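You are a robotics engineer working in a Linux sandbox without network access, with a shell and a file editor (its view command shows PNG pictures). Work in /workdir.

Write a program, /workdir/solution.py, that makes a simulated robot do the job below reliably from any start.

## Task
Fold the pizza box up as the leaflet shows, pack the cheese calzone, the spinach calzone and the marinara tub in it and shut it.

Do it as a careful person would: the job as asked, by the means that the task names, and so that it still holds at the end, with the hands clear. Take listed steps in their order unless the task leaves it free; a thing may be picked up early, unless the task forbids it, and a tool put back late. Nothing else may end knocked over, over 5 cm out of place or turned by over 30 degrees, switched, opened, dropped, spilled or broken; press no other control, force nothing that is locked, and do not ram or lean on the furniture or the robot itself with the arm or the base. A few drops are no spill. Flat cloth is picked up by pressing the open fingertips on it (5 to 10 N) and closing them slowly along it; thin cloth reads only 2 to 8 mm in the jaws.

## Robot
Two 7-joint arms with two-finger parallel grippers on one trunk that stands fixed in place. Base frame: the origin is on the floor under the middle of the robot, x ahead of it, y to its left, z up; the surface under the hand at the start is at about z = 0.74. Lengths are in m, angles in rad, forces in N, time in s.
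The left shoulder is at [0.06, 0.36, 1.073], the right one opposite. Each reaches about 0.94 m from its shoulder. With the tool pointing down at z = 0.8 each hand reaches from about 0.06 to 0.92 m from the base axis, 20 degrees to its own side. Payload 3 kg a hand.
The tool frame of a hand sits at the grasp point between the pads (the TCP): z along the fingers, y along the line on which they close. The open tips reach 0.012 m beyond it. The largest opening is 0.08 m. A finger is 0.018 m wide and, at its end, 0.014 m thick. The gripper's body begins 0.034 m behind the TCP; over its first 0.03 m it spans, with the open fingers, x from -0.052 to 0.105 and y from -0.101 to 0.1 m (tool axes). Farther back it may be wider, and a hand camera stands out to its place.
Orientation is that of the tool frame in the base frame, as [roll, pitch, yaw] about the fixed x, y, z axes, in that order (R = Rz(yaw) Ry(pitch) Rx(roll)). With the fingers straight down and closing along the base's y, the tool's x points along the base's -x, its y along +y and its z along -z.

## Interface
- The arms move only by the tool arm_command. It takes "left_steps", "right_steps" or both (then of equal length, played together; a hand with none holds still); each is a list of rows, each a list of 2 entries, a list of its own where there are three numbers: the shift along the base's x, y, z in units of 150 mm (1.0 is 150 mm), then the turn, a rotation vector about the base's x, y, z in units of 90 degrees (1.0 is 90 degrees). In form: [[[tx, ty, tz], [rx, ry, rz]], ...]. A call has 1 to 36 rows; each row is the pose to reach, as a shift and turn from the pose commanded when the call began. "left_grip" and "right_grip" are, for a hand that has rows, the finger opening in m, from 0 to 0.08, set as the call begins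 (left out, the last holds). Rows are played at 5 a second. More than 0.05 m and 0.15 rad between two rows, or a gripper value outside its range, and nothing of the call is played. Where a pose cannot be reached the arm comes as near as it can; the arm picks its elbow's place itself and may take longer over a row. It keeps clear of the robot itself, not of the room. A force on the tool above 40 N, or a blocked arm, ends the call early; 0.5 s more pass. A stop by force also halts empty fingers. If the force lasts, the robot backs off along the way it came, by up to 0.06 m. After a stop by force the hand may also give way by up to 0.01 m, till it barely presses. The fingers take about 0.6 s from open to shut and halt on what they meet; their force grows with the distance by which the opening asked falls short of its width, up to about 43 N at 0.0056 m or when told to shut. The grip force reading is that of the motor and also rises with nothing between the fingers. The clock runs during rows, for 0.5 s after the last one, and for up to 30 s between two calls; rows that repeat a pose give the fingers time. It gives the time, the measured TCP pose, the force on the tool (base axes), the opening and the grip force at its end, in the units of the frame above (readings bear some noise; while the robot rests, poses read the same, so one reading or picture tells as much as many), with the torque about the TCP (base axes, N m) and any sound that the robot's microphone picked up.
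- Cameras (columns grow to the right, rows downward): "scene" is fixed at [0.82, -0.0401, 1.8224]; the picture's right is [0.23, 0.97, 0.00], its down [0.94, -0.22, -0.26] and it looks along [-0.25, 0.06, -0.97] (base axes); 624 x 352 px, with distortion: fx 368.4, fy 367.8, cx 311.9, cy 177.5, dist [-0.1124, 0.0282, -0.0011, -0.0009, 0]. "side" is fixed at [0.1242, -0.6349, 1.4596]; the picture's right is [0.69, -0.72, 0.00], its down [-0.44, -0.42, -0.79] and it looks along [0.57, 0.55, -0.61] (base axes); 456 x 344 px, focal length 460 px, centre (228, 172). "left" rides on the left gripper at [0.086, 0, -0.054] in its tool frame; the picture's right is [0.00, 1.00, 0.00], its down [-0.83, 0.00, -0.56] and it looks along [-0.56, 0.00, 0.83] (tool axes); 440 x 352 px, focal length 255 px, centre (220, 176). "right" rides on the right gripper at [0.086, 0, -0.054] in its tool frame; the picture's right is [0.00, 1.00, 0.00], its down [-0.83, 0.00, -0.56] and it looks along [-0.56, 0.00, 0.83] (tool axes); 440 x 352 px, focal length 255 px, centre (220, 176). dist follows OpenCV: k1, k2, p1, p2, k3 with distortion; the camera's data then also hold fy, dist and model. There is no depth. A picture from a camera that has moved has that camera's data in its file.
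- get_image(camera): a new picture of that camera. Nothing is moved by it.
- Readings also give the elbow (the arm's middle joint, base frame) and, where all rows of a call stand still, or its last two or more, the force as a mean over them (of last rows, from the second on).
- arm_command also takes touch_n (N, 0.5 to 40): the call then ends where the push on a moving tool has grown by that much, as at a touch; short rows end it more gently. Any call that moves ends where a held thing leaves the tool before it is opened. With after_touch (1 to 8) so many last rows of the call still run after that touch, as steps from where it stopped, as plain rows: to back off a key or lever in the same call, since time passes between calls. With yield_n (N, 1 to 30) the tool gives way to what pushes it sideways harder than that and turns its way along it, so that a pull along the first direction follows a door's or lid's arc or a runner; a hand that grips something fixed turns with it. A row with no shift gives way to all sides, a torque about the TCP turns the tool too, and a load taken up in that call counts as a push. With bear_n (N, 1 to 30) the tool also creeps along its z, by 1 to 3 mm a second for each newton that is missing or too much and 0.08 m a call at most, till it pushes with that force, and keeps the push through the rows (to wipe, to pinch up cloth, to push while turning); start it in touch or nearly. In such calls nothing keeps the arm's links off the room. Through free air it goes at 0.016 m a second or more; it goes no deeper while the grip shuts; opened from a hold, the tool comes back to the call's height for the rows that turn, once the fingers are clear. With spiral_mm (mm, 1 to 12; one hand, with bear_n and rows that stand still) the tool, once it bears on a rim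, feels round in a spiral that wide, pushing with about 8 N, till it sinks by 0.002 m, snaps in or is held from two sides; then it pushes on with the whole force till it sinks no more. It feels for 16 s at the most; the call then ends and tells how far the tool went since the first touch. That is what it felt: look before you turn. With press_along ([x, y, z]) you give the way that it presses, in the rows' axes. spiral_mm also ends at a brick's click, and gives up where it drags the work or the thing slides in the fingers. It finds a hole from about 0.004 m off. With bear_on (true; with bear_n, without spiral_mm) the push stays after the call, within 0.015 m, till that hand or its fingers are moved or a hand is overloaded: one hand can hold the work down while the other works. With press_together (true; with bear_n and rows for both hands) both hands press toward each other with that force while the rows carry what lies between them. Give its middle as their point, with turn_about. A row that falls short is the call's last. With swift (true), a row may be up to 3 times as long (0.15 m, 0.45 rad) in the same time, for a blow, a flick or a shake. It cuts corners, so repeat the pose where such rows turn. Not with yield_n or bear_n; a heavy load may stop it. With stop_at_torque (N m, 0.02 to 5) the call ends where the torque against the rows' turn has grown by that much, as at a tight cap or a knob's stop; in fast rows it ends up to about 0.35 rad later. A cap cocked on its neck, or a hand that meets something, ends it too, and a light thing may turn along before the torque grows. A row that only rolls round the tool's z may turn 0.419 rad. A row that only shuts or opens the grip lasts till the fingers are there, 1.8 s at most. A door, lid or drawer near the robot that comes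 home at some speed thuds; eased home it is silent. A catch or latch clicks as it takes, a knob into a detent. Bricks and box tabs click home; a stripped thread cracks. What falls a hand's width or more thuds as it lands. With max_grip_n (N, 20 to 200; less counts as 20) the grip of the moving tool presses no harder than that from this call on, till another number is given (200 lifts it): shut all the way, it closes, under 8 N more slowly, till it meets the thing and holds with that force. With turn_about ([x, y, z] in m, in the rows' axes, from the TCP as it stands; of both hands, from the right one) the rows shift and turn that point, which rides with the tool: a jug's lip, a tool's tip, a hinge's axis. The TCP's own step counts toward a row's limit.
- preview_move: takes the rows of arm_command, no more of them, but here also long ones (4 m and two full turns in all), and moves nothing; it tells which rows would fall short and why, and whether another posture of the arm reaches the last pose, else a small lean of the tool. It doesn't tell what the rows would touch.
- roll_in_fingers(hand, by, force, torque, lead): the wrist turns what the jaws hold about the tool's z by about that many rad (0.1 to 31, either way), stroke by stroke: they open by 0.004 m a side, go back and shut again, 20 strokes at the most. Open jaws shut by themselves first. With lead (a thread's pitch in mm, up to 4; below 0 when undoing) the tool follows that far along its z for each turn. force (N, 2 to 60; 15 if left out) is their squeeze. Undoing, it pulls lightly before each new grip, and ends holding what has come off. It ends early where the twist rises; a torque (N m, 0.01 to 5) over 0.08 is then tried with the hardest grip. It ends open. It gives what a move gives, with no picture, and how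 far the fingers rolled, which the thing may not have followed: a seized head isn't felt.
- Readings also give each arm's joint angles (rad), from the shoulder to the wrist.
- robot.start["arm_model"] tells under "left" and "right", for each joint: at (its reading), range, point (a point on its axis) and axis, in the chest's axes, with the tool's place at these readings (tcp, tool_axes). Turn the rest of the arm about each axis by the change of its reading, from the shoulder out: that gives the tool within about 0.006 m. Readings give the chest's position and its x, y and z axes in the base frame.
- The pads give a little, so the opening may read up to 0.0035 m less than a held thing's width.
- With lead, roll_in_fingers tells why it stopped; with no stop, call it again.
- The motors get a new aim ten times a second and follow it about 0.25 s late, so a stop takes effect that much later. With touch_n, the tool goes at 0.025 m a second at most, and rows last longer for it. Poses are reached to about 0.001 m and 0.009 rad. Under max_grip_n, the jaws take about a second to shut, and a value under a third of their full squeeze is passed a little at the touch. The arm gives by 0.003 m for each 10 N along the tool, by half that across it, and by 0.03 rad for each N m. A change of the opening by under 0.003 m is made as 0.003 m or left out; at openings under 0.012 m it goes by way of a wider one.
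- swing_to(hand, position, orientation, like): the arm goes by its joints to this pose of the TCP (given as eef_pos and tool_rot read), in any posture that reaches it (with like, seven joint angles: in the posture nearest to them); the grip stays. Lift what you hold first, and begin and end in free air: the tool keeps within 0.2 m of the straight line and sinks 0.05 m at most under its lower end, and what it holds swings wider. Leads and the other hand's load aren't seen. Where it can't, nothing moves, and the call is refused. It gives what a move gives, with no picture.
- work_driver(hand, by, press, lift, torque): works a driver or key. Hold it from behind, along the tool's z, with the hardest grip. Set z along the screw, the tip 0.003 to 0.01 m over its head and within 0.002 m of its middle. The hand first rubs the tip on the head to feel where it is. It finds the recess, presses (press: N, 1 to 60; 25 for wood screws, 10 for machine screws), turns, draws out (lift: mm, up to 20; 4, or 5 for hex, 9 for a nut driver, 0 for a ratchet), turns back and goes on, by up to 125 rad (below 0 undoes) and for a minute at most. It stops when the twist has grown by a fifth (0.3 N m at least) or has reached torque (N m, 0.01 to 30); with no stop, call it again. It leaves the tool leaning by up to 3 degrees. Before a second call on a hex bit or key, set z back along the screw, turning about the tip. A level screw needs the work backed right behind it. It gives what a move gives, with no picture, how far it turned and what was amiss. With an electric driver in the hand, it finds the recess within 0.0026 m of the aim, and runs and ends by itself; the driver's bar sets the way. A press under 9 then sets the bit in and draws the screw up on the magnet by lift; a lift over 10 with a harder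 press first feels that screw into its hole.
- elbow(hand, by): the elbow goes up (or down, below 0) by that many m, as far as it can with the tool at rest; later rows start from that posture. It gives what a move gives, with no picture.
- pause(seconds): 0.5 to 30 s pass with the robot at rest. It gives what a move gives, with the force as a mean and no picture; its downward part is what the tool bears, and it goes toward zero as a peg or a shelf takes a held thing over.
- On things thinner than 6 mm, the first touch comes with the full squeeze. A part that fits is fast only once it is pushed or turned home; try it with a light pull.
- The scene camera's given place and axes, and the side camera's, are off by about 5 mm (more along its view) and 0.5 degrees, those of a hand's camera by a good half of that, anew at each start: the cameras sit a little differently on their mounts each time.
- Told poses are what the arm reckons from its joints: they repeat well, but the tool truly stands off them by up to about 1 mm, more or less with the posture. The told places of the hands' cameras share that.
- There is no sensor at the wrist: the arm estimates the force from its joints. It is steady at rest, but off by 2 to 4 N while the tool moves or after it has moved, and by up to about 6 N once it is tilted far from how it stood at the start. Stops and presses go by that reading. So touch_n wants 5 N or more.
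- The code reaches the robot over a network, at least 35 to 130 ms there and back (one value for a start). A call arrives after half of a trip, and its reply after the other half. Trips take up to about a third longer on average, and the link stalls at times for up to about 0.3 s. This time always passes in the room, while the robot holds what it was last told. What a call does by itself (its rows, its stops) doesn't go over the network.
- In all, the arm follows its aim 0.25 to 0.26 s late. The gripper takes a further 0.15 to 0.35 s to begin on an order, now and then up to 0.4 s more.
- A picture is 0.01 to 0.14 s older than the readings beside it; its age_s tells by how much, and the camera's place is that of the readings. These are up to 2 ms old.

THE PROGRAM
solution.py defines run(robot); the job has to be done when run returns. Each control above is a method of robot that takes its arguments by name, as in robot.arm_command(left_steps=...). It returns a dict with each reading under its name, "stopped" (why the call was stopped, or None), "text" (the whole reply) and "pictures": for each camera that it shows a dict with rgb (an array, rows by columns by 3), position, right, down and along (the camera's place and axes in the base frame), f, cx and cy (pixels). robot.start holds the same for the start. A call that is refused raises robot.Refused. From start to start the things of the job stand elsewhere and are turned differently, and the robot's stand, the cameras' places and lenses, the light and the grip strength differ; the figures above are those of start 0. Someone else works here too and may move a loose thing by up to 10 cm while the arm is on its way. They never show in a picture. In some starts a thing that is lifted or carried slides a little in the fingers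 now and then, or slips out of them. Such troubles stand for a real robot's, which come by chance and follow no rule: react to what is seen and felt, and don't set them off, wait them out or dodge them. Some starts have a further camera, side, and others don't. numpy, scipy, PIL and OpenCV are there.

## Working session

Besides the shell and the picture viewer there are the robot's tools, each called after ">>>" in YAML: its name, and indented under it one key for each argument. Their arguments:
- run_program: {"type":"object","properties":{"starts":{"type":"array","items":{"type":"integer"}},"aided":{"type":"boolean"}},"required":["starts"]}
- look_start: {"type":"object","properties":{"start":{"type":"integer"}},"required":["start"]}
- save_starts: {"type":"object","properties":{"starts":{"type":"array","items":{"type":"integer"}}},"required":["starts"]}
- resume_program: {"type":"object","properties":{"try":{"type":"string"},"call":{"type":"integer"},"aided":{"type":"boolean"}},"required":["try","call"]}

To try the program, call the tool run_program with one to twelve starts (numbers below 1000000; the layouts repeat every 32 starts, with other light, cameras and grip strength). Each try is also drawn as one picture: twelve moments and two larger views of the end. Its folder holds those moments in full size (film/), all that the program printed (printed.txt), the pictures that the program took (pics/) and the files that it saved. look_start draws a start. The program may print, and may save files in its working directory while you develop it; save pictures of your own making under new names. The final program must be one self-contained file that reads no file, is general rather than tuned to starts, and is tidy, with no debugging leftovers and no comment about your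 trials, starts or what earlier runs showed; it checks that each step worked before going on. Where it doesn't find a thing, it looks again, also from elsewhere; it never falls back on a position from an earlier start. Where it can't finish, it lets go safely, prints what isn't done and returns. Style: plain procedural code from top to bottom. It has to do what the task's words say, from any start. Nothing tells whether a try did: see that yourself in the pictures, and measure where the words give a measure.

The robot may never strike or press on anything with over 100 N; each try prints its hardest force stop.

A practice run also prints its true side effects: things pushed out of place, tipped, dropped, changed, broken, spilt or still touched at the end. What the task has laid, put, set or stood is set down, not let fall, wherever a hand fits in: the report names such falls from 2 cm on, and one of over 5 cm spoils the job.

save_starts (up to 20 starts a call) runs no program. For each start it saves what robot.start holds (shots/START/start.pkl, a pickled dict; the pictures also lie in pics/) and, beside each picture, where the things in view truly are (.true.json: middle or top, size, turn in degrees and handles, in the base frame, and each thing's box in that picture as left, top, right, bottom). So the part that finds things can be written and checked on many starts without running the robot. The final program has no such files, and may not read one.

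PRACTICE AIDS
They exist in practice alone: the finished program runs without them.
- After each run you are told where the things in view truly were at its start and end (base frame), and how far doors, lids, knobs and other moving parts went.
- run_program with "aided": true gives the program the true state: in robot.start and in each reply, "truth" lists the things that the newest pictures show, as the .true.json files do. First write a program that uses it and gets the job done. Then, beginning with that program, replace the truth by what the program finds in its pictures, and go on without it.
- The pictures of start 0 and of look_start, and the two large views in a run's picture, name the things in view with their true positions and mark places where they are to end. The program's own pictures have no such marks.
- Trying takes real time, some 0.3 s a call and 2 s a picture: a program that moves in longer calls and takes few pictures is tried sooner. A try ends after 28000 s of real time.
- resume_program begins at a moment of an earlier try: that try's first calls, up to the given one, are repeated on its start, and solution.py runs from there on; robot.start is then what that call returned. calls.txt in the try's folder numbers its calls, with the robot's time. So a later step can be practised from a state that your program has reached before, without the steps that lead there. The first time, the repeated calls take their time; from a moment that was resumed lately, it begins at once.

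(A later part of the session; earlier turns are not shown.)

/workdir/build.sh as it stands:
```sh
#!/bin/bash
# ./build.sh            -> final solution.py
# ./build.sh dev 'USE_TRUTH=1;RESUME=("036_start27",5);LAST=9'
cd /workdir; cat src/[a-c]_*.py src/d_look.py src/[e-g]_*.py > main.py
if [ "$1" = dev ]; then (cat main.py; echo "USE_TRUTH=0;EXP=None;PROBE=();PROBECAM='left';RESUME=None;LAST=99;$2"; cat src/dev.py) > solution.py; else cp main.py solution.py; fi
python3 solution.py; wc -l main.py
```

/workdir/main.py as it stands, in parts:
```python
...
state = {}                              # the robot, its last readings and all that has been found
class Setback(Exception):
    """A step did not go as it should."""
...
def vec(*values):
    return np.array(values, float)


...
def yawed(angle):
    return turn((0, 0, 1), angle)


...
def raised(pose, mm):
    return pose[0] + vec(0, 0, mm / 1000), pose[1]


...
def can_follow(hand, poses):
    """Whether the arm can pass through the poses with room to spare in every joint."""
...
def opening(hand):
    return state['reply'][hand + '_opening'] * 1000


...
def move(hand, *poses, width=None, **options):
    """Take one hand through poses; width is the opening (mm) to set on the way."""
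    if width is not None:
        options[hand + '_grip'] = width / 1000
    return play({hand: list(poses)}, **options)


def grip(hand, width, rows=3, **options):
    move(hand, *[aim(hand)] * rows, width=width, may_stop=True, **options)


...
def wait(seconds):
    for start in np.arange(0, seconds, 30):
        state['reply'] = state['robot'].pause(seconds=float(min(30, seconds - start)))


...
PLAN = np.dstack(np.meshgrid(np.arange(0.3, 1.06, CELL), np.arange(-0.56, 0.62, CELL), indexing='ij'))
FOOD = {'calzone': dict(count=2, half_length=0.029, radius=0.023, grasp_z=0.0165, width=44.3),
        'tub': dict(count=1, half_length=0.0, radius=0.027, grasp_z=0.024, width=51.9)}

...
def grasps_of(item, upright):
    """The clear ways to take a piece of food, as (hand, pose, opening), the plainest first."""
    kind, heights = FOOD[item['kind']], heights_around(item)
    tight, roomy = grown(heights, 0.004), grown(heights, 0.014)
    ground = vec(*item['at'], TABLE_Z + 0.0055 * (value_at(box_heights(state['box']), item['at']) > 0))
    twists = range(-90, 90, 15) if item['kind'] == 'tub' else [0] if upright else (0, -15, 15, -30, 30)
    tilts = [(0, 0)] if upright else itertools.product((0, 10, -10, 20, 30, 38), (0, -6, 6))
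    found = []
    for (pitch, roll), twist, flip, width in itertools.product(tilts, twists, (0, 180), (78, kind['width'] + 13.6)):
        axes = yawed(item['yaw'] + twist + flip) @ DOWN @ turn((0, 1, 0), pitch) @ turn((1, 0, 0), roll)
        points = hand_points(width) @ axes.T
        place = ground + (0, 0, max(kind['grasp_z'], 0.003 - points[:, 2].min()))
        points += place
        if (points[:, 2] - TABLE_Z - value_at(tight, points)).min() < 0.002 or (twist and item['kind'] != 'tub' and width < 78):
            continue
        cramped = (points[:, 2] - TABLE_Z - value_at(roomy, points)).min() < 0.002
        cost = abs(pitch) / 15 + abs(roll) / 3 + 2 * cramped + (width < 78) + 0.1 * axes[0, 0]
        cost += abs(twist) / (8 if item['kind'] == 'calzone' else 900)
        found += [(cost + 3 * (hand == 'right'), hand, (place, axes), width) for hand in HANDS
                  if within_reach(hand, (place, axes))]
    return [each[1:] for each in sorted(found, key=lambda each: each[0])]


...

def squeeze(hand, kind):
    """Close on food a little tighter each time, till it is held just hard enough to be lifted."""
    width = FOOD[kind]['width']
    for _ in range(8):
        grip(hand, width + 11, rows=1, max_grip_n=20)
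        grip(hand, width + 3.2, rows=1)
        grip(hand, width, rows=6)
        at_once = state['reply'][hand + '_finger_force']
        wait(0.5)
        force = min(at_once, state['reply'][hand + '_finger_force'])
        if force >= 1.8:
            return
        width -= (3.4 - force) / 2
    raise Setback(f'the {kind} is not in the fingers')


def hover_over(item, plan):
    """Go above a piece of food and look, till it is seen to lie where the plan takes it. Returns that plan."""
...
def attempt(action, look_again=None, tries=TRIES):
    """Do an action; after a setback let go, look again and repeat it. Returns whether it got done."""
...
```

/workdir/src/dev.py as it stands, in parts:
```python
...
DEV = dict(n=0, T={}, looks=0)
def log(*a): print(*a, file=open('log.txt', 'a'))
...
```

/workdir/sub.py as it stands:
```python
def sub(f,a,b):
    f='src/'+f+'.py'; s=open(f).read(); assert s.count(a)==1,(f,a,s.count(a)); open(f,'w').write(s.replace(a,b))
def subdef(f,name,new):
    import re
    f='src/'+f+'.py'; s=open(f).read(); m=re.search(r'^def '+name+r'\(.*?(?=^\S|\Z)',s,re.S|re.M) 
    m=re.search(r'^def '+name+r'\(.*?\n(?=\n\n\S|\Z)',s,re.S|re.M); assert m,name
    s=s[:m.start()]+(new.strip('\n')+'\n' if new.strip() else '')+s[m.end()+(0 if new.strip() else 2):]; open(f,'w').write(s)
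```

```bash
cd /workdir
cat > p.py <<'E'
from sub import *
subdef('e_food','squeeze','''def squeeze(hand, kind):
    """Close on food a little tighter each time, till it is held just hard enough to be lifted.

    The opening asked is kept within a millimetre of its width; beyond that the jaws press hard enough to dent it."""
    width = FOOD[kind]['width']
    for _ in range(20):
        grip(hand, width + 8, rows=2, max_grip_n=20)
        grip(hand, width + 2.6, rows=2)
        grip(hand, width - 0.6, rows=6)
        at_once = state['reply'][hand + '_finger_force']
        wait(0.5)
        force = min(at_once, state['reply'][hand + '_finger_force'])
        if force >= 1.8:
            return
        width = np.clip(opening(hand) + force / 4.2, width - 0.7, width - 0.1)
    raise Setback(f'the {kind} is not in the fingers')
''')
sub('c_table',"grasp_z=0.0165, width=44.3)","grasp_z=0.0165, width=48.3)")
sub('c_table',"grasp_z=0.024, width=51.9)","grasp_z=0.024, width=52.5)")
sub('e_food',"(78, kind['width'] + 13.6)","(78, kind['radius'] * 2000 + 12)")
E
PYTHONPATH=. python3 p.py; grep -n "'width'" src/*.py; cat sub.py
```

```text
src/e_food.py:136:    width = FOOD[kind]['width']
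def sub(f,a,b):
    f='src/'+f+'.py'; s=open(f).read(); assert s.count(a)==1,(f,a,s.count(a)); open(f,'w').write(s.replace(a,b))
def subdef(f,name,new):
    import re
    f='src/'+f+'.py'; s=open(f).read(); m=re.search(r'^def '+name+r'\(.*?(?=^\S|\Z)',s,re.S|re.M) 
    m=re.search(r'^def '+name+r'\(.*?\n(?=\n\n\S|\Z)',s,re.S|re.M); assert m,name
    s=s[:m.start()]+(new.strip('\n')+'\n' if new.strip() else '')+s[m.end()+(0 if new.strip() else 2):]; open(f,'w').write(s)
```

```bash
cd /workdir && cat > exp.py <<'E'
LAST = -1
attempt(survey)
rng = np.random.default_rng(int(abs(state['edge'] * 1e6)))
def ff(): return state['reply'][hand + '_finger_force']
state['robot'].get_image(camera='scene'); t = [t for k, t in DEV['T'].items() if 'spinach' in k][0]
item = min(state['food'], key=lambda it: np.linalg.norm(it['at'] - t['centre'][:2]))
def any_plan(it):
    for hand, grasp, width in grasps_of(it, upright=False)[:60]:
        if can_follow(hand, [raised(grasp, 75), grasp]): return hand, width, [grasp], it
hand, width, path, goal = hover_over(item, any_plan)
g0 = path[0]
move(hand, raised(g0, 75), raised(g0, 30), width=width)
_grip = grip; seen = []
def grip(hand, width, rows=3, **o):
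    _grip(hand, width, rows, **o)
    if rows == 6: seen.append(f"{width:.1f}>{opening(hand):.1f}/{ff()}{'S' if state['reply']['stopped'] else ''}")
for c in range(16):
    g = (g0[0] + g0[1] @ vec(rng.uniform(-3, 3), rng.uniform(-1.5, 1.5), 0) / 1000, yawed(rng.uniform(-3, 3)) @ g0[1])
    move(hand, raised(g, 20), g); seen.clear()
    squeeze(hand, 'calzone')
    st = move(hand, raised(g, 8), raised(g, 30), raised(g0, 30), may_stop=True); a = f"{opening(hand):.1f}/{ff()}"
    move(hand, raised(g0, 0.5), may_stop=True)
    grip(hand, 60, max_grip_n=200)
    log('XX', *[s for s in seen if not s.endswith(('/0.0', '/0.1', '/0.2'))], len(seen), '|', a, st)
move(hand, raised(g0, 90))
E
./build.sh dev 'EXP="exp.py"'
```

```text
1647 main.py
```

>>> run_program:
  starts: [13,3,8,9,20,11]
  aided: true

```text
start 13: the program ran to its end; ended at 668 s after 467 calls; force stops 0; side effects: none; picture: runs/074_start13/film.png
truly, at the start (base frame, m): pizza box middle [0.63, -0.259, 0.741], turned -161.0 degrees; cheese calzone middle [0.583, 0.03, 0.753], turned -124.0 degrees; pizza box inside top [0.631, -0.26, 0.743], turned -161.0 degrees; spinach calzone middle [0.766, 0.072, 0.753], turned 90.0 degrees; marinara tub middle [0.687, 0.061, 0.754], turned 120.0 degrees; pizza box right side middle [0.519, -0.298, 0.741], turned to 0.0 degrees (shut 90.0, open 0.0); pizza box right front ear middle [0.478, -0.182, 0.741], turned to -0.0 degrees (shut 90.0, open 0.0); pizza box right back ear middle [0.559, -0.413, 0.741], turned to 0.0 degrees (shut 90.0, open 0.0); pizza box front wall middle [0.589, -0.142, 0.741], turned to -0.0 degrees (shut 90.0, open 0.0); pizza box wall top middle [0.58, -0.114, 0.741], turned to -0.0 degrees (shut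 90.0, open 0.0); pizza box back wall middle [0.671, -0.375, 0.741], turned to -0.0 degrees (shut 90.0, open 0.0); pizza box inner wall middle [0.57, -0.086, 0.741], turned to -0.0 degrees (shut 90.0, open 0.0); pizza box left side middle [0.742, -0.219, 0.741], turned to 0.0 degrees (shut 90.0, open 0.0); pizza box left front ear middle [0.701, -0.104, 0.741], turned to -0.0 degrees (shut 90.0, open 0.0); pizza box right lid wing middle [0.609, -0.525, 0.741], turned to 0.0 degrees (shut 90.0, open 0.0); pizza box left back ear middle [0.782, -0.335, 0.741], turned to 0.0 degrees (shut 90.0, open 0.0)
truly, at the end (base frame, m): pizza box middle [0.63, -0.259, 0.741], turned -161.0 degrees; cheese calzone middle [0.583, 0.03, 0.753], turned -124.0 degrees; pizza box inside top [0.631, -0.26, 0.743], turned -161.0 degrees; spinach calzone middle [0.765, 0.073, 0.753], turned 90.0 degrees; marinara tub middle [0.687, 0.061, 0.754], turned 120.0 degrees; pizza box left front ear middle [0.701, -0.104, 0.741], turned to -0.0 degrees (shut 90.0, open 0.0); pizza box inner wall middle [0.57, -0.086, 0.741], turned to -0.0 degrees (shut 90.0, open 0.0); pizza box wall top middle [0.58, -0.114, 0.741], turned to -0.0 degrees (shut 90.0, open 0.0); pizza box front wall middle [0.589, -0.142, 0.741], turned to -0.0 degrees (shut 90.0, open 0.0); pizza box left side middle [0.742, -0.219, 0.741], turned to 0.0 degrees (shut 90.0, open 0.0); pizza box right lid wing middle [0.609, -0.525, 0.741], turned to 0.0 degrees (shut 90.0, open 0.0); pizza box right back ear middle [0.559, -0.413, 0.741], turned to 0.0 degrees (shut 90.0, open 0.0); pizza box right front ear middle [0.478, -0.182, 0.741], turned to -0.0 degrees (shut 90.0, open 0.0); pizza box left back ear middle [0.782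, -0.335, 0.741], turned to 0.0 degrees (shut 90.0, open 0.0); box leaflet middle [0.965, -0.315, 0.873], turned -88.0 degrees; pizza box lid middle [0.71, -0.486, 0.741], turned to 0.0 degrees (shut 90.0, open 0.0)
truly, parts that move: pizza box right side turns from 90 (shut) to 0 (open) degrees: 0 at the start, 0 to 0 on the way, 0 at the end; pizza box right front ear turns from 90 (shut) to 0 (open) degrees: -0 at the start, -0 to -0 on the way, -0 at the end; pizza box right back ear turns from 90 (shut) to 0 (open) degrees: 0 at the start, 0 to 0 on the way, 0 at the end; pizza box front wall turns from 90 (shut) to 0 (open) degrees: -0 at the start, -0 to -0 on the way, -0 at the end; pizza box wall top turns from 90 (shut) to 0 (open) degrees: -0 at the start, -0 to -0 on the way, -0 at the end; pizza box back wall turns from 90 (shut) to 0 (open) degrees: -0 at the start, -0 to -0 on the way, -0 at the end; pizza box inner wall turns from 90 (shut) to 0 (open) degrees: -0 at the start, -0 to -0 on the way, -0 at the end; pizza box left side turns from 90 (shut) to 0 (open) degrees: 0 at the start, 0 to 0 on the way, 0 at the end

start 3: the program ran to its end; ended at 874 s after 647 calls; force stops 0; side effects: none; picture: runs/074_start3/film.png
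truly, at the start (base frame, m): pizza box middle [0.666, -0.201, 0.741], turned 169.0 degrees; cheese calzone middle [0.591, 0.106, 0.753], turned -165.0 degrees; pizza box inside top [0.666, -0.203, 0.743], turned 169.0 degrees; spinach calzone middle [0.765, 0.126, 0.753], turned 69.0 degrees; marinara tub middle [0.656, 0.223, 0.754], turned -86.0 degrees; pizza box back wall middle [0.642, -0.322, 0.741], turned to -0.0 degrees (shut 90.0, open 0.0); pizza box right side middle [0.55, -0.178, 0.741], turned to 0.0 degrees (shut 90.0, open 0.0); pizza box left side middle [0.782, -0.225, 0.741], turned to 0.0 degrees (shut 90.0, open 0.0); pizza box right back ear middle [0.526, -0.298, 0.741], turned to 0.0 degrees (shut 90.0, open 0.0); pizza box front wall middle [0.691, -0.081, 0.741], turned to -0.0 degrees (shut 90.0, open 0.0); pizza box left back ear middle [0.758, -0.345, 0.741], turned to 0.0 degrees (shut 90.0, open 0.0); pizza box wall top middle [0.696, -0.051, 0.741], turned to -0.0 degrees (shut 90.0, open 0.0); pizza box right front ear middle [0.575, -0.058, 0.741], turned to -0.0 degrees (shut 90.0, open 0.0); pizza box left front ear middle [0.806, -0.105, 0.741], turned to -0.0 degrees (shut 90.0, open 0.0); pizza box inner wall middle [0.702, -0.022, 0.741], turned to -0.0 degrees (shut 90.0, open 0.0); pizza box lid middle [0.619, -0.438, 0.741], turned to 0.0 degrees (shut 90.0, open 0.0)
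truly, at the end (base frame, m): pizza box middle [0.666, -0.201, 0.741], turned 169.0 degrees; cheese calzone middle [0.591, 0.106, 0.753], turned -165.0 degrees; pizza box inside top [0.666, -0.203, 0.743], turned 169.0 degrees; spinach calzone middle [0.764, 0.124, 0.753], turned 70.0 degrees; marinara tub middle [0.656, 0.223, 0.754], turned -86.0 degrees; pizza box inner wall middle [0.702, -0.022, 0.741], turned to -0.0 degrees (shut 90.0, open 0.0); pizza box wall top middle [0.696, -0.051, 0.741], turned to -0.0 degrees (shut 90.0, open 0.0); pizza box front wall middle [0.691, -0.081, 0.741], turned to -0.0 degrees (shut 90.0, open 0.0); pizza box left front ear middle [0.806, -0.105, 0.741], turned to -0.0 degrees (shut 90.0, open 0.0); pizza box right front ear middle [0.575, -0.058, 0.741], turned to -0.0 degrees (shut 90.0, open 0.0); pizza box lid flap middle [0.596, -0.549, 0.741], turned to 0.0 degrees (shut 90.0, open 0.0); pizza box left side middle [0.782, -0.225, 0.741], turned to 0.0 degrees (shut 90.0, open 0.0); pizza box right lid wing middle [0.512, -0.42, 0.741], turned to 0.0 degrees (shut 90.0, open 0.0); pizza box right side middle [0.55, -0.178, 0.741], turned to 0.0 degrees (shut 90.0, open 0.0); pizza box lid middle [0.619, -0.438, 0.741], turned to 0.0 degrees (shut 90.0, open 0.0); pizza box right back ear middle [0.526, -0.298, 0.741], turned to 0.0 degrees (shut 90.0, open 0.0)
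truly, parts that move: pizza box back wall turns from 90 (shut) to 0 (open) degrees: -0 at the start, -0 to -0 on the way, -0 at the end; pizza box right side turns from 90 (shut) to 0 (open) degrees: 0 at the start, 0 to 0 on the way, 0 at the end; pizza box left side turns from 90 (shut) to 0 (open) degrees: 0 at the start, 0 to 0 on the way, 0 at the end; pizza box right back ear turns from 90 (shut) to 0 (open) degrees: 0 at the start, 0 to 0 on the way, 0 at the end; pizza box front wall turns from 90 (shut) to 0 (open) degrees: -0 at the start, -0 to -0 on the way, -0 at the end; pizza box left back ear turns from 90 (shut) to 0 (open) degrees: 0 at the start, 0 to 0 on the way, 0 at the end; pizza box wall top turns from 90 (shut) to 0 (open) degrees: -0 at the start, -0 to -0 on the way, -0 at the end; pizza box right front ear turns from 90 (shut) to 0 (open) degrees: -0 at the start, -0 to -0 on the way, -0 at the end

start 8: the program ran to its end; ended at 753 s after 535 calls; force stops 1, the hardest at 40 N; side effects: none; picture: runs/074_start8/film.png
truly, at the start (base frame, m): pizza box middle [0.633, -0.242, 0.741], turned -169.0 degrees; cheese calzone middle [0.549, 0.212, 0.753], turned 64.0 degrees; pizza box inside top [0.634, -0.244, 0.743], turned -169.0 degrees; spinach calzone middle [0.674, 0.045, 0.753], turned -6.0 degrees; marinara tub middle [0.687, 0.269, 0.754], turned 163.0 degrees; pizza box right side middle [0.517, -0.264, 0.741], turned to 0.0 degrees (shut 90.0, open 0.0); pizza box right front ear middle [0.495, -0.143, 0.741], turned to -0.0 degrees (shut 90.0, open 0.0); pizza box front wall middle [0.611, -0.121, 0.741], turned to -0.0 degrees (shut 90.0, open 0.0); pizza box wall top middle [0.605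, -0.091, 0.741], turned to -0.0 degrees (shut 90.0, open 0.0); pizza box right back ear middle [0.54, -0.384, 0.741], turned to 0.0 degrees (shut 90.0, open 0.0); pizza box inner wall middle [0.6, -0.062, 0.741], turned to -0.0 degrees (shut 90.0, open 0.0); pizza box back wall middle [0.656, -0.363, 0.741], turned to -0.0 degrees (shut 90.0, open 0.0); pizza box left side middle [0.75, -0.22, 0.741], turned to 0.0 degrees (shut 90.0, open 0.0); pizza box left front ear middle [0.727, -0.1, 0.741], turned to -0.0 degrees (shut 90.0, open 0.0); pizza box left back ear middle [0.772, -0.341, 0.741], turned to 0.0 degrees (shut 90.0, open 0.0); pizza box right lid wing middle [0.572, -0.502, 0.741], turned to 0.0 degrees (shut 90.0, open 0.0)
truly, at the end (base frame, m): pizza box middle [0.633, -0.242, 0.741], turned -169.0 degrees; cheese calzone middle [0.549, 0.212, 0.753], turned 64.0 degrees; pizza box inside top [0.634, -0.244, 0.743], turned -169.0 degrees; spinach calzone middle [0.672, 0.045, 0.753], turned -3.0 degrees; marinara tub middle [0.687, 0.269, 0.754], turned 163.0 degrees; pizza box inner wall middle [0.6, -0.062, 0.741], turned to -0.0 degrees (shut 90.0, open 0.0); pizza box wall top middle [0.605, -0.091, 0.741], turned to -0.0 degrees (shut 90.0, open 0.0); pizza box left front ear middle [0.727, -0.1, 0.741], turned to -0.0 degrees (shut 90.0, open 0.0); pizza box front wall middle [0.611, -0.121, 0.741], turned to -0.0 degrees (shut 90.0, open 0.0); pizza box right front ear middle [0.495, -0.143, 0.741], turned to -0.0 degrees (shut 90.0, open 0.0); pizza box left side middle [0.75, -0.22, 0.741], turned to 0.0 degrees (shut 90.0, open 0.0); box leaflet middle [1.011, -0.033, 0.873], turned -77.0 degrees; pizza box right lid wing middle [0.572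, -0.502, 0.741], turned to 0.0 degrees (shut 90.0, open 0.0); pizza box right side middle [0.517, -0.264, 0.741], turned to 0.0 degrees (shut 90.0, open 0.0); pizza box right back ear middle [0.54, -0.384, 0.741], turned to 0.0 degrees (shut 90.0, open 0.0); pizza box left back ear middle [0.772, -0.341, 0.741], turned to 0.0 degrees (shut 90.0, open 0.0)
truly, parts that move: pizza box right side turns from 90 (shut) to 0 (open) degrees: 0 at the start, 0 to 0 on the way, 0 at the end; pizza box right front ear turns from 90 (shut) to 0 (open) degrees: -0 at the start, -0 to -0 on the way, -0 at the end; pizza box front wall turns from 90 (shut) to 0 (open) degrees: -0 at the start, -0 to -0 on the way, -0 at the end; pizza box wall top turns from 90 (shut) to 0 (open) degrees: -0 at the start, -0 to -0 on the way, -0 at the end; pizza box right back ear turns from 90 (shut) to 0 (open) degrees: 0 at the start, 0 to 0 on the way, 0 at the end; pizza box inner wall turns from 90 (shut) to 0 (open) degrees: -0 at the start, -0 to -0 on the way, -0 at the end; pizza box back wall turns from 90 (shut) to 0 (open) degrees: -0 at the start, -0 to -0 on the way, -0 at the end; pizza box left side turns from 90 (shut) to 0 (open) degrees: 0 at the start, 0 to 0 on the way, 0 at the end

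start 9: the program ran to its end; ended at 1308 s after 959 calls; force stops 0; side effects: calzone broken; picture: runs/074_start9/film.png
truly, at the start (base frame, m): pizza box middle [0.645, -0.173, 0.741], turned -176.0 degrees; cheese calzone middle [0.533, 0.114, 0.753], turned 139.0 degrees; pizza box inside top [0.645, -0.175, 0.743], turned -176.0 degrees; spinach calzone middle [0.761, 0.215, 0.753], turned 119.0 degrees; marinara tub middle [0.705, 0.102, 0.754], turned -172.0 degrees; pizza box right back ear middle [0.536, -0.304, 0.741], turned to 0.0 degrees (shut 90.0, open 0.0); pizza box right side middle [0.527, -0.182, 0.741], turned to 0.0 degrees (shut 90.0, open 0.0); pizza box back wall middle [0.654, -0.296, 0.741], turned to -0.0 degrees (shut 90.0, open 0.0); pizza box right lid wing middle [0.556, -0.426, 0.741], turned to 0.0 degrees (shut 90.0, open 0.0); pizza box lid middle [0.663, -0.414, 0.741], turned to 0.0 degrees (shut 90.0, open 0.0); pizza box right front ear middle [0.518, -0.06, 0.741], turned to -0.0 degrees (shut 90.0, open 0.0); pizza box front wall middle [0.635, -0.05, 0.741], turned to -0.0 degrees (shut 90.0, open 0.0); pizza box left back ear middle [0.772, -0.286, 0.741], turned to 0.0 degrees (shut 90.0, open 0.0); pizza box left side middle [0.762, -0.164, 0.741], turned to 0.0 degrees (shut 90.0, open 0.0); pizza box inner wall middle [0.631, 0.009, 0.741], turned to -0.0 degrees (shut 90.0, open 0.0); pizza box wall top middle [0.633, -0.02, 0.741], turned to -0.0 degrees (shut 90.0, open 0.0)
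truly, at the end (base frame, m): pizza box middle [0.645, -0.173, 0.741], turned -176.0 degrees; cheese calzone middle [0.533, 0.114, 0.753], turned 139.0 degrees; pizza box inside top [0.645, -0.175, 0.743], turned -176.0 degrees; spinach calzone middle [0.768, 0.204, 0.753], turned 120.0 degrees; marinara tub middle [0.705, 0.102, 0.754], turned -172.0 degrees; pizza box inner wall middle [0.631, 0.009, 0.741], turned to -0.0 degrees (shut 90.0, open 0.0); pizza box left front ear middle [0.753, -0.042, 0.741], turned to -0.0 degrees (shut 90.0, open 0.0); pizza box wall top middle [0.633, -0.02, 0.741], turned to -0.0 degrees (shut 90.0, open 0.0); pizza box front wall middle [0.635, -0.05, 0.741], turned to -0.0 degrees (shut 90.0, open 0.0); pizza box right lid wing middle [0.556, -0.426, 0.741], turned to 0.0 degrees (shut 90.0, open 0.0); pizza box right front ear middle [0.518, -0.06, 0.741], turned to -0.0 degrees (shut 90.0, open 0.0); pizza box left side middle [0.762, -0.164, 0.741], turned to 0.0 degrees (shut 90.0, open 0.0); pizza box lid flap middle [0.672, -0.527, 0.741], turned to 0.0 degrees (shut 90.0, open 0.0); box leaflet middle [0.992, -0.145, 0.873], turned -75.0 degrees; pizza box lid middle [0.663, -0.414, 0.741], turned to 0.0 degrees (shut 90.0, open 0.0); pizza box right back ear middle [0.536, -0.304, 0.741], turned to 0.0 degrees (shut 90.0, open 0.0)
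truly, parts that move: pizza box right back ear turns from 90 (shut) to 0 (open) degrees: 0 at the start, 0 to 0 on the way, 0 at the end; pizza box right side turns from 90 (shut) to 0 (open) degrees: 0 at the start, 0 to 0 on the way, 0 at the end; pizza box back wall turns from 90 (shut) to 0 (open) degrees: -0 at the start, -0 to -0 on the way, -0 at the end; pizza box right lid wing turns from 90 (shut) to 0 (open) degrees: 0 at the start, 0 to 0 on the way, 0 at the end; pizza box lid turns from 90 (shut) to 0 (open) degrees: 0 at the start, 0 to 0 on the way, 0 at the end; pizza box right front ear turns from 90 (shut) to 0 (open) degrees: -0 at the start, -0 to -0 on the way, -0 at the end; pizza box front wall turns from 90 (shut) to 0 (open) degrees: -0 at the start, -0 to -0 on the way, -0 at the end; pizza box left back ear turns from 90 (shut) to 0 (open) degrees: 0 at the start, 0 to 0 on the way, 0 at the end

start 20: the program ran to its end; ended at 820 s after 567 calls; force stops 0; side effects: none; picture: runs/074_start20/film.png
truly, at the start (base frame, m): pizza box middle [0.689, -0.115, 0.741], turned -167.0 degrees; cheese calzone middle [0.626, 0.18, 0.753], turned 95.0 degrees; pizza box inside top [0.689, -0.116, 0.743], turned -167.0 degrees; spinach calzone middle [0.759, 0.282, 0.753], turned 82.0 degrees; marinara tub middle [0.796, 0.114, 0.754], turned -83.0 degrees; pizza box right side middle [0.574, -0.142, 0.741], turned to 0.0 degrees (shut 90.0, open 0.0); pizza box right back ear middle [0.602, -0.261, 0.741], turned to 0.0 degrees (shut 90.0, open 0.0); pizza box inner wall middle [0.647, 0.063, 0.741], turned to -0.0 degrees (shut 90.0, open 0.0); pizza box wall top middle [0.653, 0.034, 0.741], turned to -0.0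 degrees (shut 90.0, open 0.0); pizza box right front ear middle [0.546, -0.023, 0.741], turned to -0.0 degrees (shut 90.0, open 0.0); pizza box back wall middle [0.717, -0.235, 0.741], turned to -0.0 degrees (shut 90.0, open 0.0); pizza box front wall middle [0.66, 0.005, 0.741], turned to -0.0 degrees (shut 90.0, open 0.0); pizza box right lid wing middle [0.641, -0.378, 0.741], turned to 0.0 degrees (shut 90.0, open 0.0); pizza box left front ear middle [0.775, 0.032, 0.741], turned to -0.0 degrees (shut 90.0, open 0.0); pizza box lid middle [0.745, -0.35, 0.741], turned to 0.0 degrees (shut 90.0, open 0.0); pizza box left side middle [0.804, -0.087, 0.741], turned to 0.0 degrees (shut 90.0, open 0.0)
truly, at the end (base frame, m): pizza box middle [0.689, -0.115, 0.741], turned -167.0 degrees; cheese calzone middle [0.626, 0.18, 0.753], turned 95.0 degrees; pizza box inside top [0.689, -0.116, 0.743], turned -167.0 degrees; spinach calzone middle [0.761, 0.291, 0.753], turned 81.0 degrees; marinara tub middle [0.796, 0.114, 0.754], turned -83.0 degrees; pizza box inner wall middle [0.647, 0.063, 0.741], turned to -0.0 degrees (shut 90.0, open 0.0); pizza box left front ear middle [0.775, 0.032, 0.741], turned to -0.0 degrees (shut 90.0, open 0.0); pizza box wall top middle [0.653, 0.034, 0.741], turned to -0.0 degrees (shut 90.0, open 0.0); pizza box front wall middle [0.66, 0.005, 0.741], turned to -0.0 degrees (shut 90.0, open 0.0); pizza box right front ear middle [0.546, -0.023, 0.741], turned to -0.0 degrees (shut 90.0, open 0.0); pizza box left side middle [0.804, -0.087, 0.741], turned to 0.0 degrees (shut 90.0, open 0.0); pizza box right lid wing middle [0.641, -0.378, 0.741], turned to 0.0 degrees (shut 90.0, open 0.0)
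truly, parts that move: pizza box right side turns from 90 (shut) to 0 (open) degrees: 0 at the start, 0 to 0 on the way, 0 at the end; pizza box right back ear turns from 90 (shut) to 0 (open) degrees: 0 at the start, 0 to 0 on the way, 0 at the end; pizza box inner wall turns from 90 (shut) to 0 (open) degrees: -0 at the start, -0 to -0 on the way, -0 at the end; pizza box wall top turns from 90 (shut) to 0 (open) degrees: -0 at the start, -0 to -0 on the way, -0 at the end; pizza box right front ear turns from 90 (shut) to 0 (open) degrees: -0 at the start, -0 to -0 on the way, -0 at the end; pizza box back wall turns from 90 (shut) to 0 (open) degrees: -0 at the start, -0 to -0 on the way, -0 at the end; pizza box front wall turns from 90 (shut) to 0 (open) degrees: -0 at the start, -0 to -0 on the way, -0 at the end; pizza box right lid wing turns from 90 (shut) to 0 (open) degrees: 0 at the start, 0 to 0 on the way, 0 at the end

start 11: the program ran to its end; ended at 1094 s after 779 calls; force stops 0; side effects: none; picture: runs/074_start11/film.png
truly, at the start (base frame, m): pizza box middle [0.649, -0.285, 0.741], turned -164.0 degrees; cheese calzone middle [0.632, 0.039, 0.753], turned -85.0 degrees; pizza box inside top [0.649, -0.287, 0.743], turned -164.0 degrees; spinach calzone middle [0.614, 0.194, 0.753], turned -55.0 degrees; marinara tub middle [0.817, -0.007, 0.754], turned -151.0 degrees; pizza box right side middle [0.535, -0.318, 0.741], turned to 0.0 degrees (shut 90.0, open 0.0); pizza box right front ear middle [0.501, -0.2, 0.741], turned to -0.0 degrees (shut 90.0, open 0.0); pizza box right back ear middle [0.569, -0.435, 0.741], turned to 0.0 degrees (shut 90.0, open 0.0); pizza box front wall middle [0.615, -0.167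, 0.741], turned to -0.0 degrees (shut 90.0, open 0.0); pizza box wall top middle [0.606, -0.138, 0.741], turned to -0.0 degrees (shut 90.0, open 0.0); pizza box inner wall middle [0.598, -0.11, 0.741], turned to 0.0 degrees (shut 90.0, open 0.0); pizza box back wall middle [0.683, -0.404, 0.741], turned to -0.0 degrees (shut 90.0, open 0.0); pizza box left side middle [0.762, -0.252, 0.741], turned to 0.0 degrees (shut 90.0, open 0.0); pizza box left front ear middle [0.728, -0.135, 0.741], turned to -0.0 degrees (shut 90.0, open 0.0); pizza box right lid wing middle [0.613, -0.55, 0.741], turned to 0.0 degrees (shut 90.0, open 0.0)
truly, at the end (base frame, m): pizza box middle [0.649, -0.285, 0.741], turned -164.0 degrees; cheese calzone middle [0.632, 0.039, 0.753], turned -85.0 degrees; pizza box inside top [0.649, -0.287, 0.743], turned -164.0 degrees; spinach calzone middle [0.612, 0.193, 0.753], turned -54.0 degrees; marinara tub middle [0.817, -0.007, 0.754], turned -151.0 degrees; pizza box inner wall middle [0.598, -0.11, 0.741], turned to 0.0 degrees (shut 90.0, open 0.0); pizza box wall top middle [0.606, -0.138, 0.741], turned to -0.0 degrees (shut 90.0, open 0.0); pizza box left front ear middle [0.728, -0.135, 0.741], turned to -0.0 degrees (shut 90.0, open 0.0); pizza box right lid wing middle [0.613, -0.55, 0.741], turned to 0.0 degrees (shut 90.0, open 0.0); pizza box front wall middle [0.615, -0.167, 0.741], turned to -0.0 degrees (shut 90.0, open 0.0); pizza box right back ear middle [0.569, -0.435, 0.741], turned to 0.0 degrees (shut 90.0, open 0.0); pizza box right front ear middle [0.501, -0.2, 0.741], turned to -0.0 degrees (shut 90.0, open 0.0); pizza box right side middle [0.535, -0.318, 0.741], turned to 0.0 degrees (shut 90.0, open 0.0);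 pizza box lid middle [0.715, -0.517, 0.741], turned to 0.0 degrees (shut 90.0, open 0.0)
truly, parts that move: pizza box right side turns from 90 (shut) to 0 (open) degrees: 0 at the start, 0 to 0 on the way, 0 at the end; pizza box right front ear turns from 90 (shut) to 0 (open) degrees: -0 at the start, -0 to -0 on the way, -0 at the end; pizza box right back ear turns from 90 (shut) to 0 (open) degrees: 0 at the start, 0 to 0 on the way, 0 at the end; pizza box front wall turns from 90 (shut) to 0 (open) degrees: -0 at the start, -0 to -0 on the way, -0 at the end; pizza box wall top turns from 90 (shut) to 0 (open) degrees: -0 at the start, -0 to -0 on the way, -0 at the end; pizza box inner wall turns from 90 (shut) to 0 (open) degrees: 0 at the start, 0 to 0 on the way, 0 at the end; pizza box back wall turns from 90 (shut) to 0 (open) degrees: -0 at the start, -0 to -0 on the way, -0 at the end; pizza box left side turns from 90 (shut) to 0 (open) degrees: 0 at the start, 0 to 0 on the way, 0 at the end
```

```bash
cd /workdir; for d in runs/074*; do echo $d; grep -h "XX\|Error" $d/log.txt | cut -c4-200; done
```

```text
runs/074_start11
45.8>46.2/0.3 45.5>45.3/1.5 45.1>44.0/6.0 9 | 44.0/5.9 False
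45.5>45.3/1.5 44.8>45.3/2.1 44.7>44.9/2.9 10 | 44.9/2.7 False
46.3>46.2/0.3 45.6>44.4/4.9 6 | 44.4/5.6 False
45.6>45.5/1.0 45.1>45.1/2.8 6 | 45.1/2.4 False
46.5>46.2/0.7 45.8>45.8/1.5 45.5>44.4/5.5 6 | 44.4/5.3 False
46.7>46.4/0.5 45.8>45.8/1.6 43.6>43.6/1.6 43.2>43.6/0.6 43.0>42.9/1.2 42.6>41.8/5.5 13 | 41.8/6.1 False
44.3>44.0/0.3 43.4>43.3/2.1 42.9>42.0/5.7 13 | 42.0/5.5 False
43.4>43.1/0.4 42.7>42.9/2.6S 11 | 42.9/2.1 False
43.2>43.1/1.4 42.8>42.0/5.7 11 | 42.0/5.7 False
44.5>44.0/0.3 43.4>43.3/1.2 43.0>42.2/6.0 11 | 42.2/6.0 False
43.8>44.0/0.6 43.5>43.3/1.8 43.0>42.2/6.0 12 | 42.2/5.6 False
43.6>43.3/1.5 43.0>42.0/5.2 12 | 42.0/5.4 False
43.8>43.8/0.4 43.3>42.0/5.7 11 | 42.0/5.3 False
44.1>43.8/0.4 43.2>43.1/1.9 42.8>41.8/5.9 12 | 41.8/6.2 False
44.3>44.0/0.5 43.3>43.3/1.2 42.9>42.0/6.1 14 | 42.0/5.6 False
44.0>43.8/0.3 43.3>43.8/0.5 43.2>43.1/2.0 12 | 43.1/1.0 False
runs/074_start13
45.5>45.4/1.2 45.1>44.1/5.8 7 | 44.1/5.9 False
47.5>47.2/0.5 45.9>44.7/4.9 5 | 44.7/5.4 False
47.7>46.8/0.4 47.0>46.8/0.3 46.2>46.1/1.2 45.8>44.9/5.3 5 | 44.9/5.9 False
47.3>47.0/0.3 46.6>45.4/5.2 3 | 45.4/4.9 False
47.0>46.7/0.9 46.2>46.2/1.1 45.9>44.9/5.0 5 | 44.9/4.9 False
47.7>47.9/0.3 46.3>46.3/0.4 45.8>45.8/2.1 5 | 45.7/1.5 False
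46.2>46.0/1.3 45.6>44.6/5.3 5 | 44.6/5.9 False
46.0>45.7/0.6 45.3>44.2/5.7 5 | 44.2/4.9 False
45.6>45.5/1.2 45.2>44.2/5.8 6 | 44.2/5.4 False
45.6>45.5/1.0 45.0>44.1/5.2 7 | 44.1/5.8 False
45.5>45.4/1.4 45.1>44.2/5.7 7 | 44.2/5.6 False
46.6>46.2/0.6 45.6>45.5/1.3 45.2>44.1/5.4 6 | 44.1/5.4 False
46.6>46.2/0.3 45.6>45.5/1.4 45.2>44.3/5.5 7 | 44.3/6.2 False
45.7>45.7/1.5 45.4>44.4/5.5 6 | 44.4/5.5 False
46.8>46.4/0.6 45.8>45.7/1.4 45.4>44.4/5.9 6 | 44.4/5.4 False
45.8>45.6/0.8 45.2>44.1/5.6 6 | 44.1/5.5 False
runs/074_start20
45.5>45.4/1.2 45.1>44.2/5.2 7 | 44.2/4.9 False
46.8>46.4/0.4 46.1>46.5/0.4 45.9>45.8/1.3 45.4>44.5/5.0 7 | 44.5/5.0 False
46.8>46.6/0.4 46.1>44.7/4.6 4 | 44.7/5.3 False
47.7>47.7/0.4 46.1>45.9/1.3 45.4>44.2/5.6 5 | 44.2/5.4 False
45.6>45.5/1.8 45.2>44.2/5.5 6 | 44.2/5.4 False
45.6>45.5/1.5 45.2>44.2/5.1 6 | 44.2/5.4 False
45.0>45.1/1.8 44.9>44.1/6.2 7 | 44.1/5.7 False
46.5>46.2/0.5 45.6>45.5/1.3 45.2>44.2/6.2 7 | 44.2/5.5 False
45.6>45.4/0.7 44.9>44.9/2.0 7 | 44.9/2.0 False
47.7>47.9/0.8 47.3>46.9/0.3 46.3>46.0/0.4 45.4>45.3/1.2 45.0>44.0/5.6 7 | 44.0/5.7 False
45.4>45.2/0.9 44.8>44.8/1.2 44.5>43.7/6.4 8 | 43.7/6.2 False
45.0>45.1/1.0 44.7>44.7/2.2 7 | 44.7/1.8 False
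45.0>45.0/1.3 44.7>43.6/5.6 7 | 43.6/5.6 False
45.4>45.2/1.4 43.3>43.2/1.3 42.9>42.0/5.9 10 | 42.0/6.2 False
45.6>45.2/0.3 43.6>43.5/1.3 43.2>42.2/5.5 11 | 42.2/6.0 False
43.6>43.5/1.6 43.2>42.1/6.3 10 | 42.1/5.8 False
runs/074_start3
46.4>46.2/0.5 45.7>45.6/1.3 45.3>44.4/5.1 6 | 44.4/5.1 False
46.9>46.4/0.3 45.8>45.8/0.8 45.4>45.6/2.2 6 | 45.6/2.1 False
45.8>45.8/1.2 45.4>44.4/4.8 6 | 44.4/4.7 False
45.8>45.6/1.3 45.1>45.2/2.5S 6 | 45.2/1.6 False
45.6>45.6/1.6 44.6>44.2/0.3 43.9>44.2/0.4 43.6>43.6/1.4 43.2>42.4/5.9 10 | 42.4/5.4 False
43.8>43.8/1.7 43.6>42.6/5.9 11 | 42.6/4.9 False
44.0>44.0/1.6 43.5>42.8/5.1 9 | 42.8/5.4 False
45.2>45.0/0.5 44.5>44.4/1.7 44.2>43.2/5.8 8 | 43.2/5.2 False
44.6>44.4/0.7 43.9>43.8/1.4 43.5>42.8/5.5 9 | 42.8/4.9 False
47.2>46.8/0.3 44.2>44.0/0.7 43.6>42.8/5.0 9 | 42.8/4.8 False
44.2>44.0/0.9 43.6>42.6/4.8 9 | 42.6/4.9 False
45.0>44.6/0.4 44.3>44.8/0.9 44.2>44.0/1.8 43.7>42.8/5.0 9 | 42.8/5.2 False
44.2>44.2/1.3 43.9>43.0/5.0 9 | 43.0/5.6 False
44.4>44.2/1.0 43.8>42.8/5.0 9 | 42.8/5.2 False
44.2>44.2/1.5 43.9>44.2/1.1 43.8>43.6/1.4 43.3>42.6/5.8 11 | 42.6/4.8 False
43.3>42.4/5.1 9 | 42.4/5.7 False
runs/074_start8
45.4>45.6/1.4 45.3>44.4/4.5 7 | 44.4/4.8 False
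45.8>45.6/0.8 45.2>45.2/2.2 6 | 45.2/1.7 False
45.6>45.6/0.7 45.1>45.2/1.4 44.1>44.4/2.2 8 | 43.8/0.1 True
45.2>45.2/0.6 44.7>43.8/4.4 7 | 43.8/4.0 False
45.2>45.2/1.2 44.9>44.2/4.2 7 | 44.2/4.6 False
45.6>45.6/1.5 45.1>44.2/4.2 7 | 44.2/4.2 False
45.6>45.6/1.0 45.2>44.4/4.7 6 | 44.4/4.3 False
46.8>46.4/0.6 46.1>46.0/1.5 45.6>44.8/4.7 5 | 44.8/4.8 False
45.2>45.2/0.5 44.7>44.8/1.8 7 | 44.8/1.8 False
45.2>45.2/0.8 44.8>43.8/4.8 7 | 43.8/4.5 False
45.2>45.2/1.0 44.8>44.0/4.4 7 | 44.0/3.7 False
45.4>45.4/1.2 45.1>44.2/4.7 7 | 44.2/4.5 False
45.6>45.2/0.3 44.9>43.8/4.1 6 | 43.8/4.6 False
45.2>45.2/1.0 44.8>43.8/4.8 7 | 43.8/4.3 False
45.2>45.2/0.6 44.7>43.8/4.2 7 | 43.8/4.0 False
45.2>45.2/1.3 44.7>44.0/4.1 7 | 44.0/4.2 False
runs/074_start9
45.8>45.6/0.7 45.2>45.2/2.3S 6 | 45.2/2.1 False
46.5>46.4/1.0 45.9>46.0/1.3 45.0>44.8/0.3 44.3>44.5/1.5 43.9>43.7/0.8 43.3>43.3/2.3 10 | 43.3/1.5 False
43.7>43.3/0.6 43.0>42.2/4.8 11 | 42.2/4.7 False
43.5>43.3/1.0 42.9>42.2/4.7 12 | 42.2/4.8 False
43.5>43.3/1.4 43.0>42.2/5.0 12 | 42.2/5.4 False
43.7>43.7/1.2 43.4>42.6/5.0 12 | 42.6/4.8 False
43.9>43.7/0.4 43.2>42.9/1.8 42.6>42.2/5.4 12 | 42.2/5.2 False
43.4>43.3/0.5 42.8>42.9/2.1S 12 | 42.9/2.4 False
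43.3>43.3/1.0 42.6>42.6/0.9 41.9>41.8/1.3 41.5>40.7/5.0 18 | 40.7/5.5 False
42.2>42.2/0.7 41.6>41.4/1.7 41.1>41.4/3.0 17 | 41.4/2.3 False
41.6>41.8/1.5 41.5>40.7/5.3 15 | 40.7/5.0 False
42.0>41.8/1.3 41.4>40.7/4.7 14 | 40.7/4.6 False
42.0>41.8/1.2 41.5>42.2/0.7 41.4>41.4/1.6 41.1>40.3/5.3 17 | 40.3/5.6 False
41.6>41.4/0.9 41.0>41.0/1.7 40.7>40.3/5.1 15 | 40.3/5.1 False
45.0>45.2/0.3 41.6>41.4/0.8 41.0>40.3/5.1 15 | 40.3/4.8 False
41.5>41.4/0.9 40.9>41.0/2.2S 16 | 41.0/2.2 False
```

```bash
cd /workdir
cat > p.py <<'E'
from sub import *
subdef('e_food','squeeze','''def squeeze(hand, kind):
    """Close on food a little tighter each time, till it is held just hard enough to be lifted.

    The opening asked is kept within a millimetre of its width; beyond that the jaws press hard enough to dent it."""
    width = FOOD[kind]['first_grip']
    for _ in range(12):
        grip(hand, width + 8.6, rows=2, max_grip_n=20)
        grip(hand, width + 3.2, rows=2)
        grip(hand, width, rows=6)
        at_once = state['reply'][hand + '_finger_force']
        wait(0.5)
        force = min(at_once, state['reply'][hand + '_finger_force'])
        if force >= 2.8:
            return
        width = min(width - 0.1, opening(hand) + force / 4.2 - 0.7) if force > 0.45 else width - 0.95
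    raise Setback(f'the {kind} is not in the fingers')
''')
sub('c_table',"grasp_z=0.0165, width=48.3)","grasp_z=0.0165, first_grip=45.95)")
sub('c_table',"grasp_z=0.024, width=52.5)","grasp_z=0.024, first_grip=51.9)")
E
PYTHONPATH=. python3 p.py; sed -i 's/range(16)/range(20)/; s/rng.uniform(-3, 3)) @ g0/rng.uniform(-2.5, 2.5)) @ g0/' exp.py; ./build.sh dev 'EXP="exp.py"'
```

```text
1647 main.py
```

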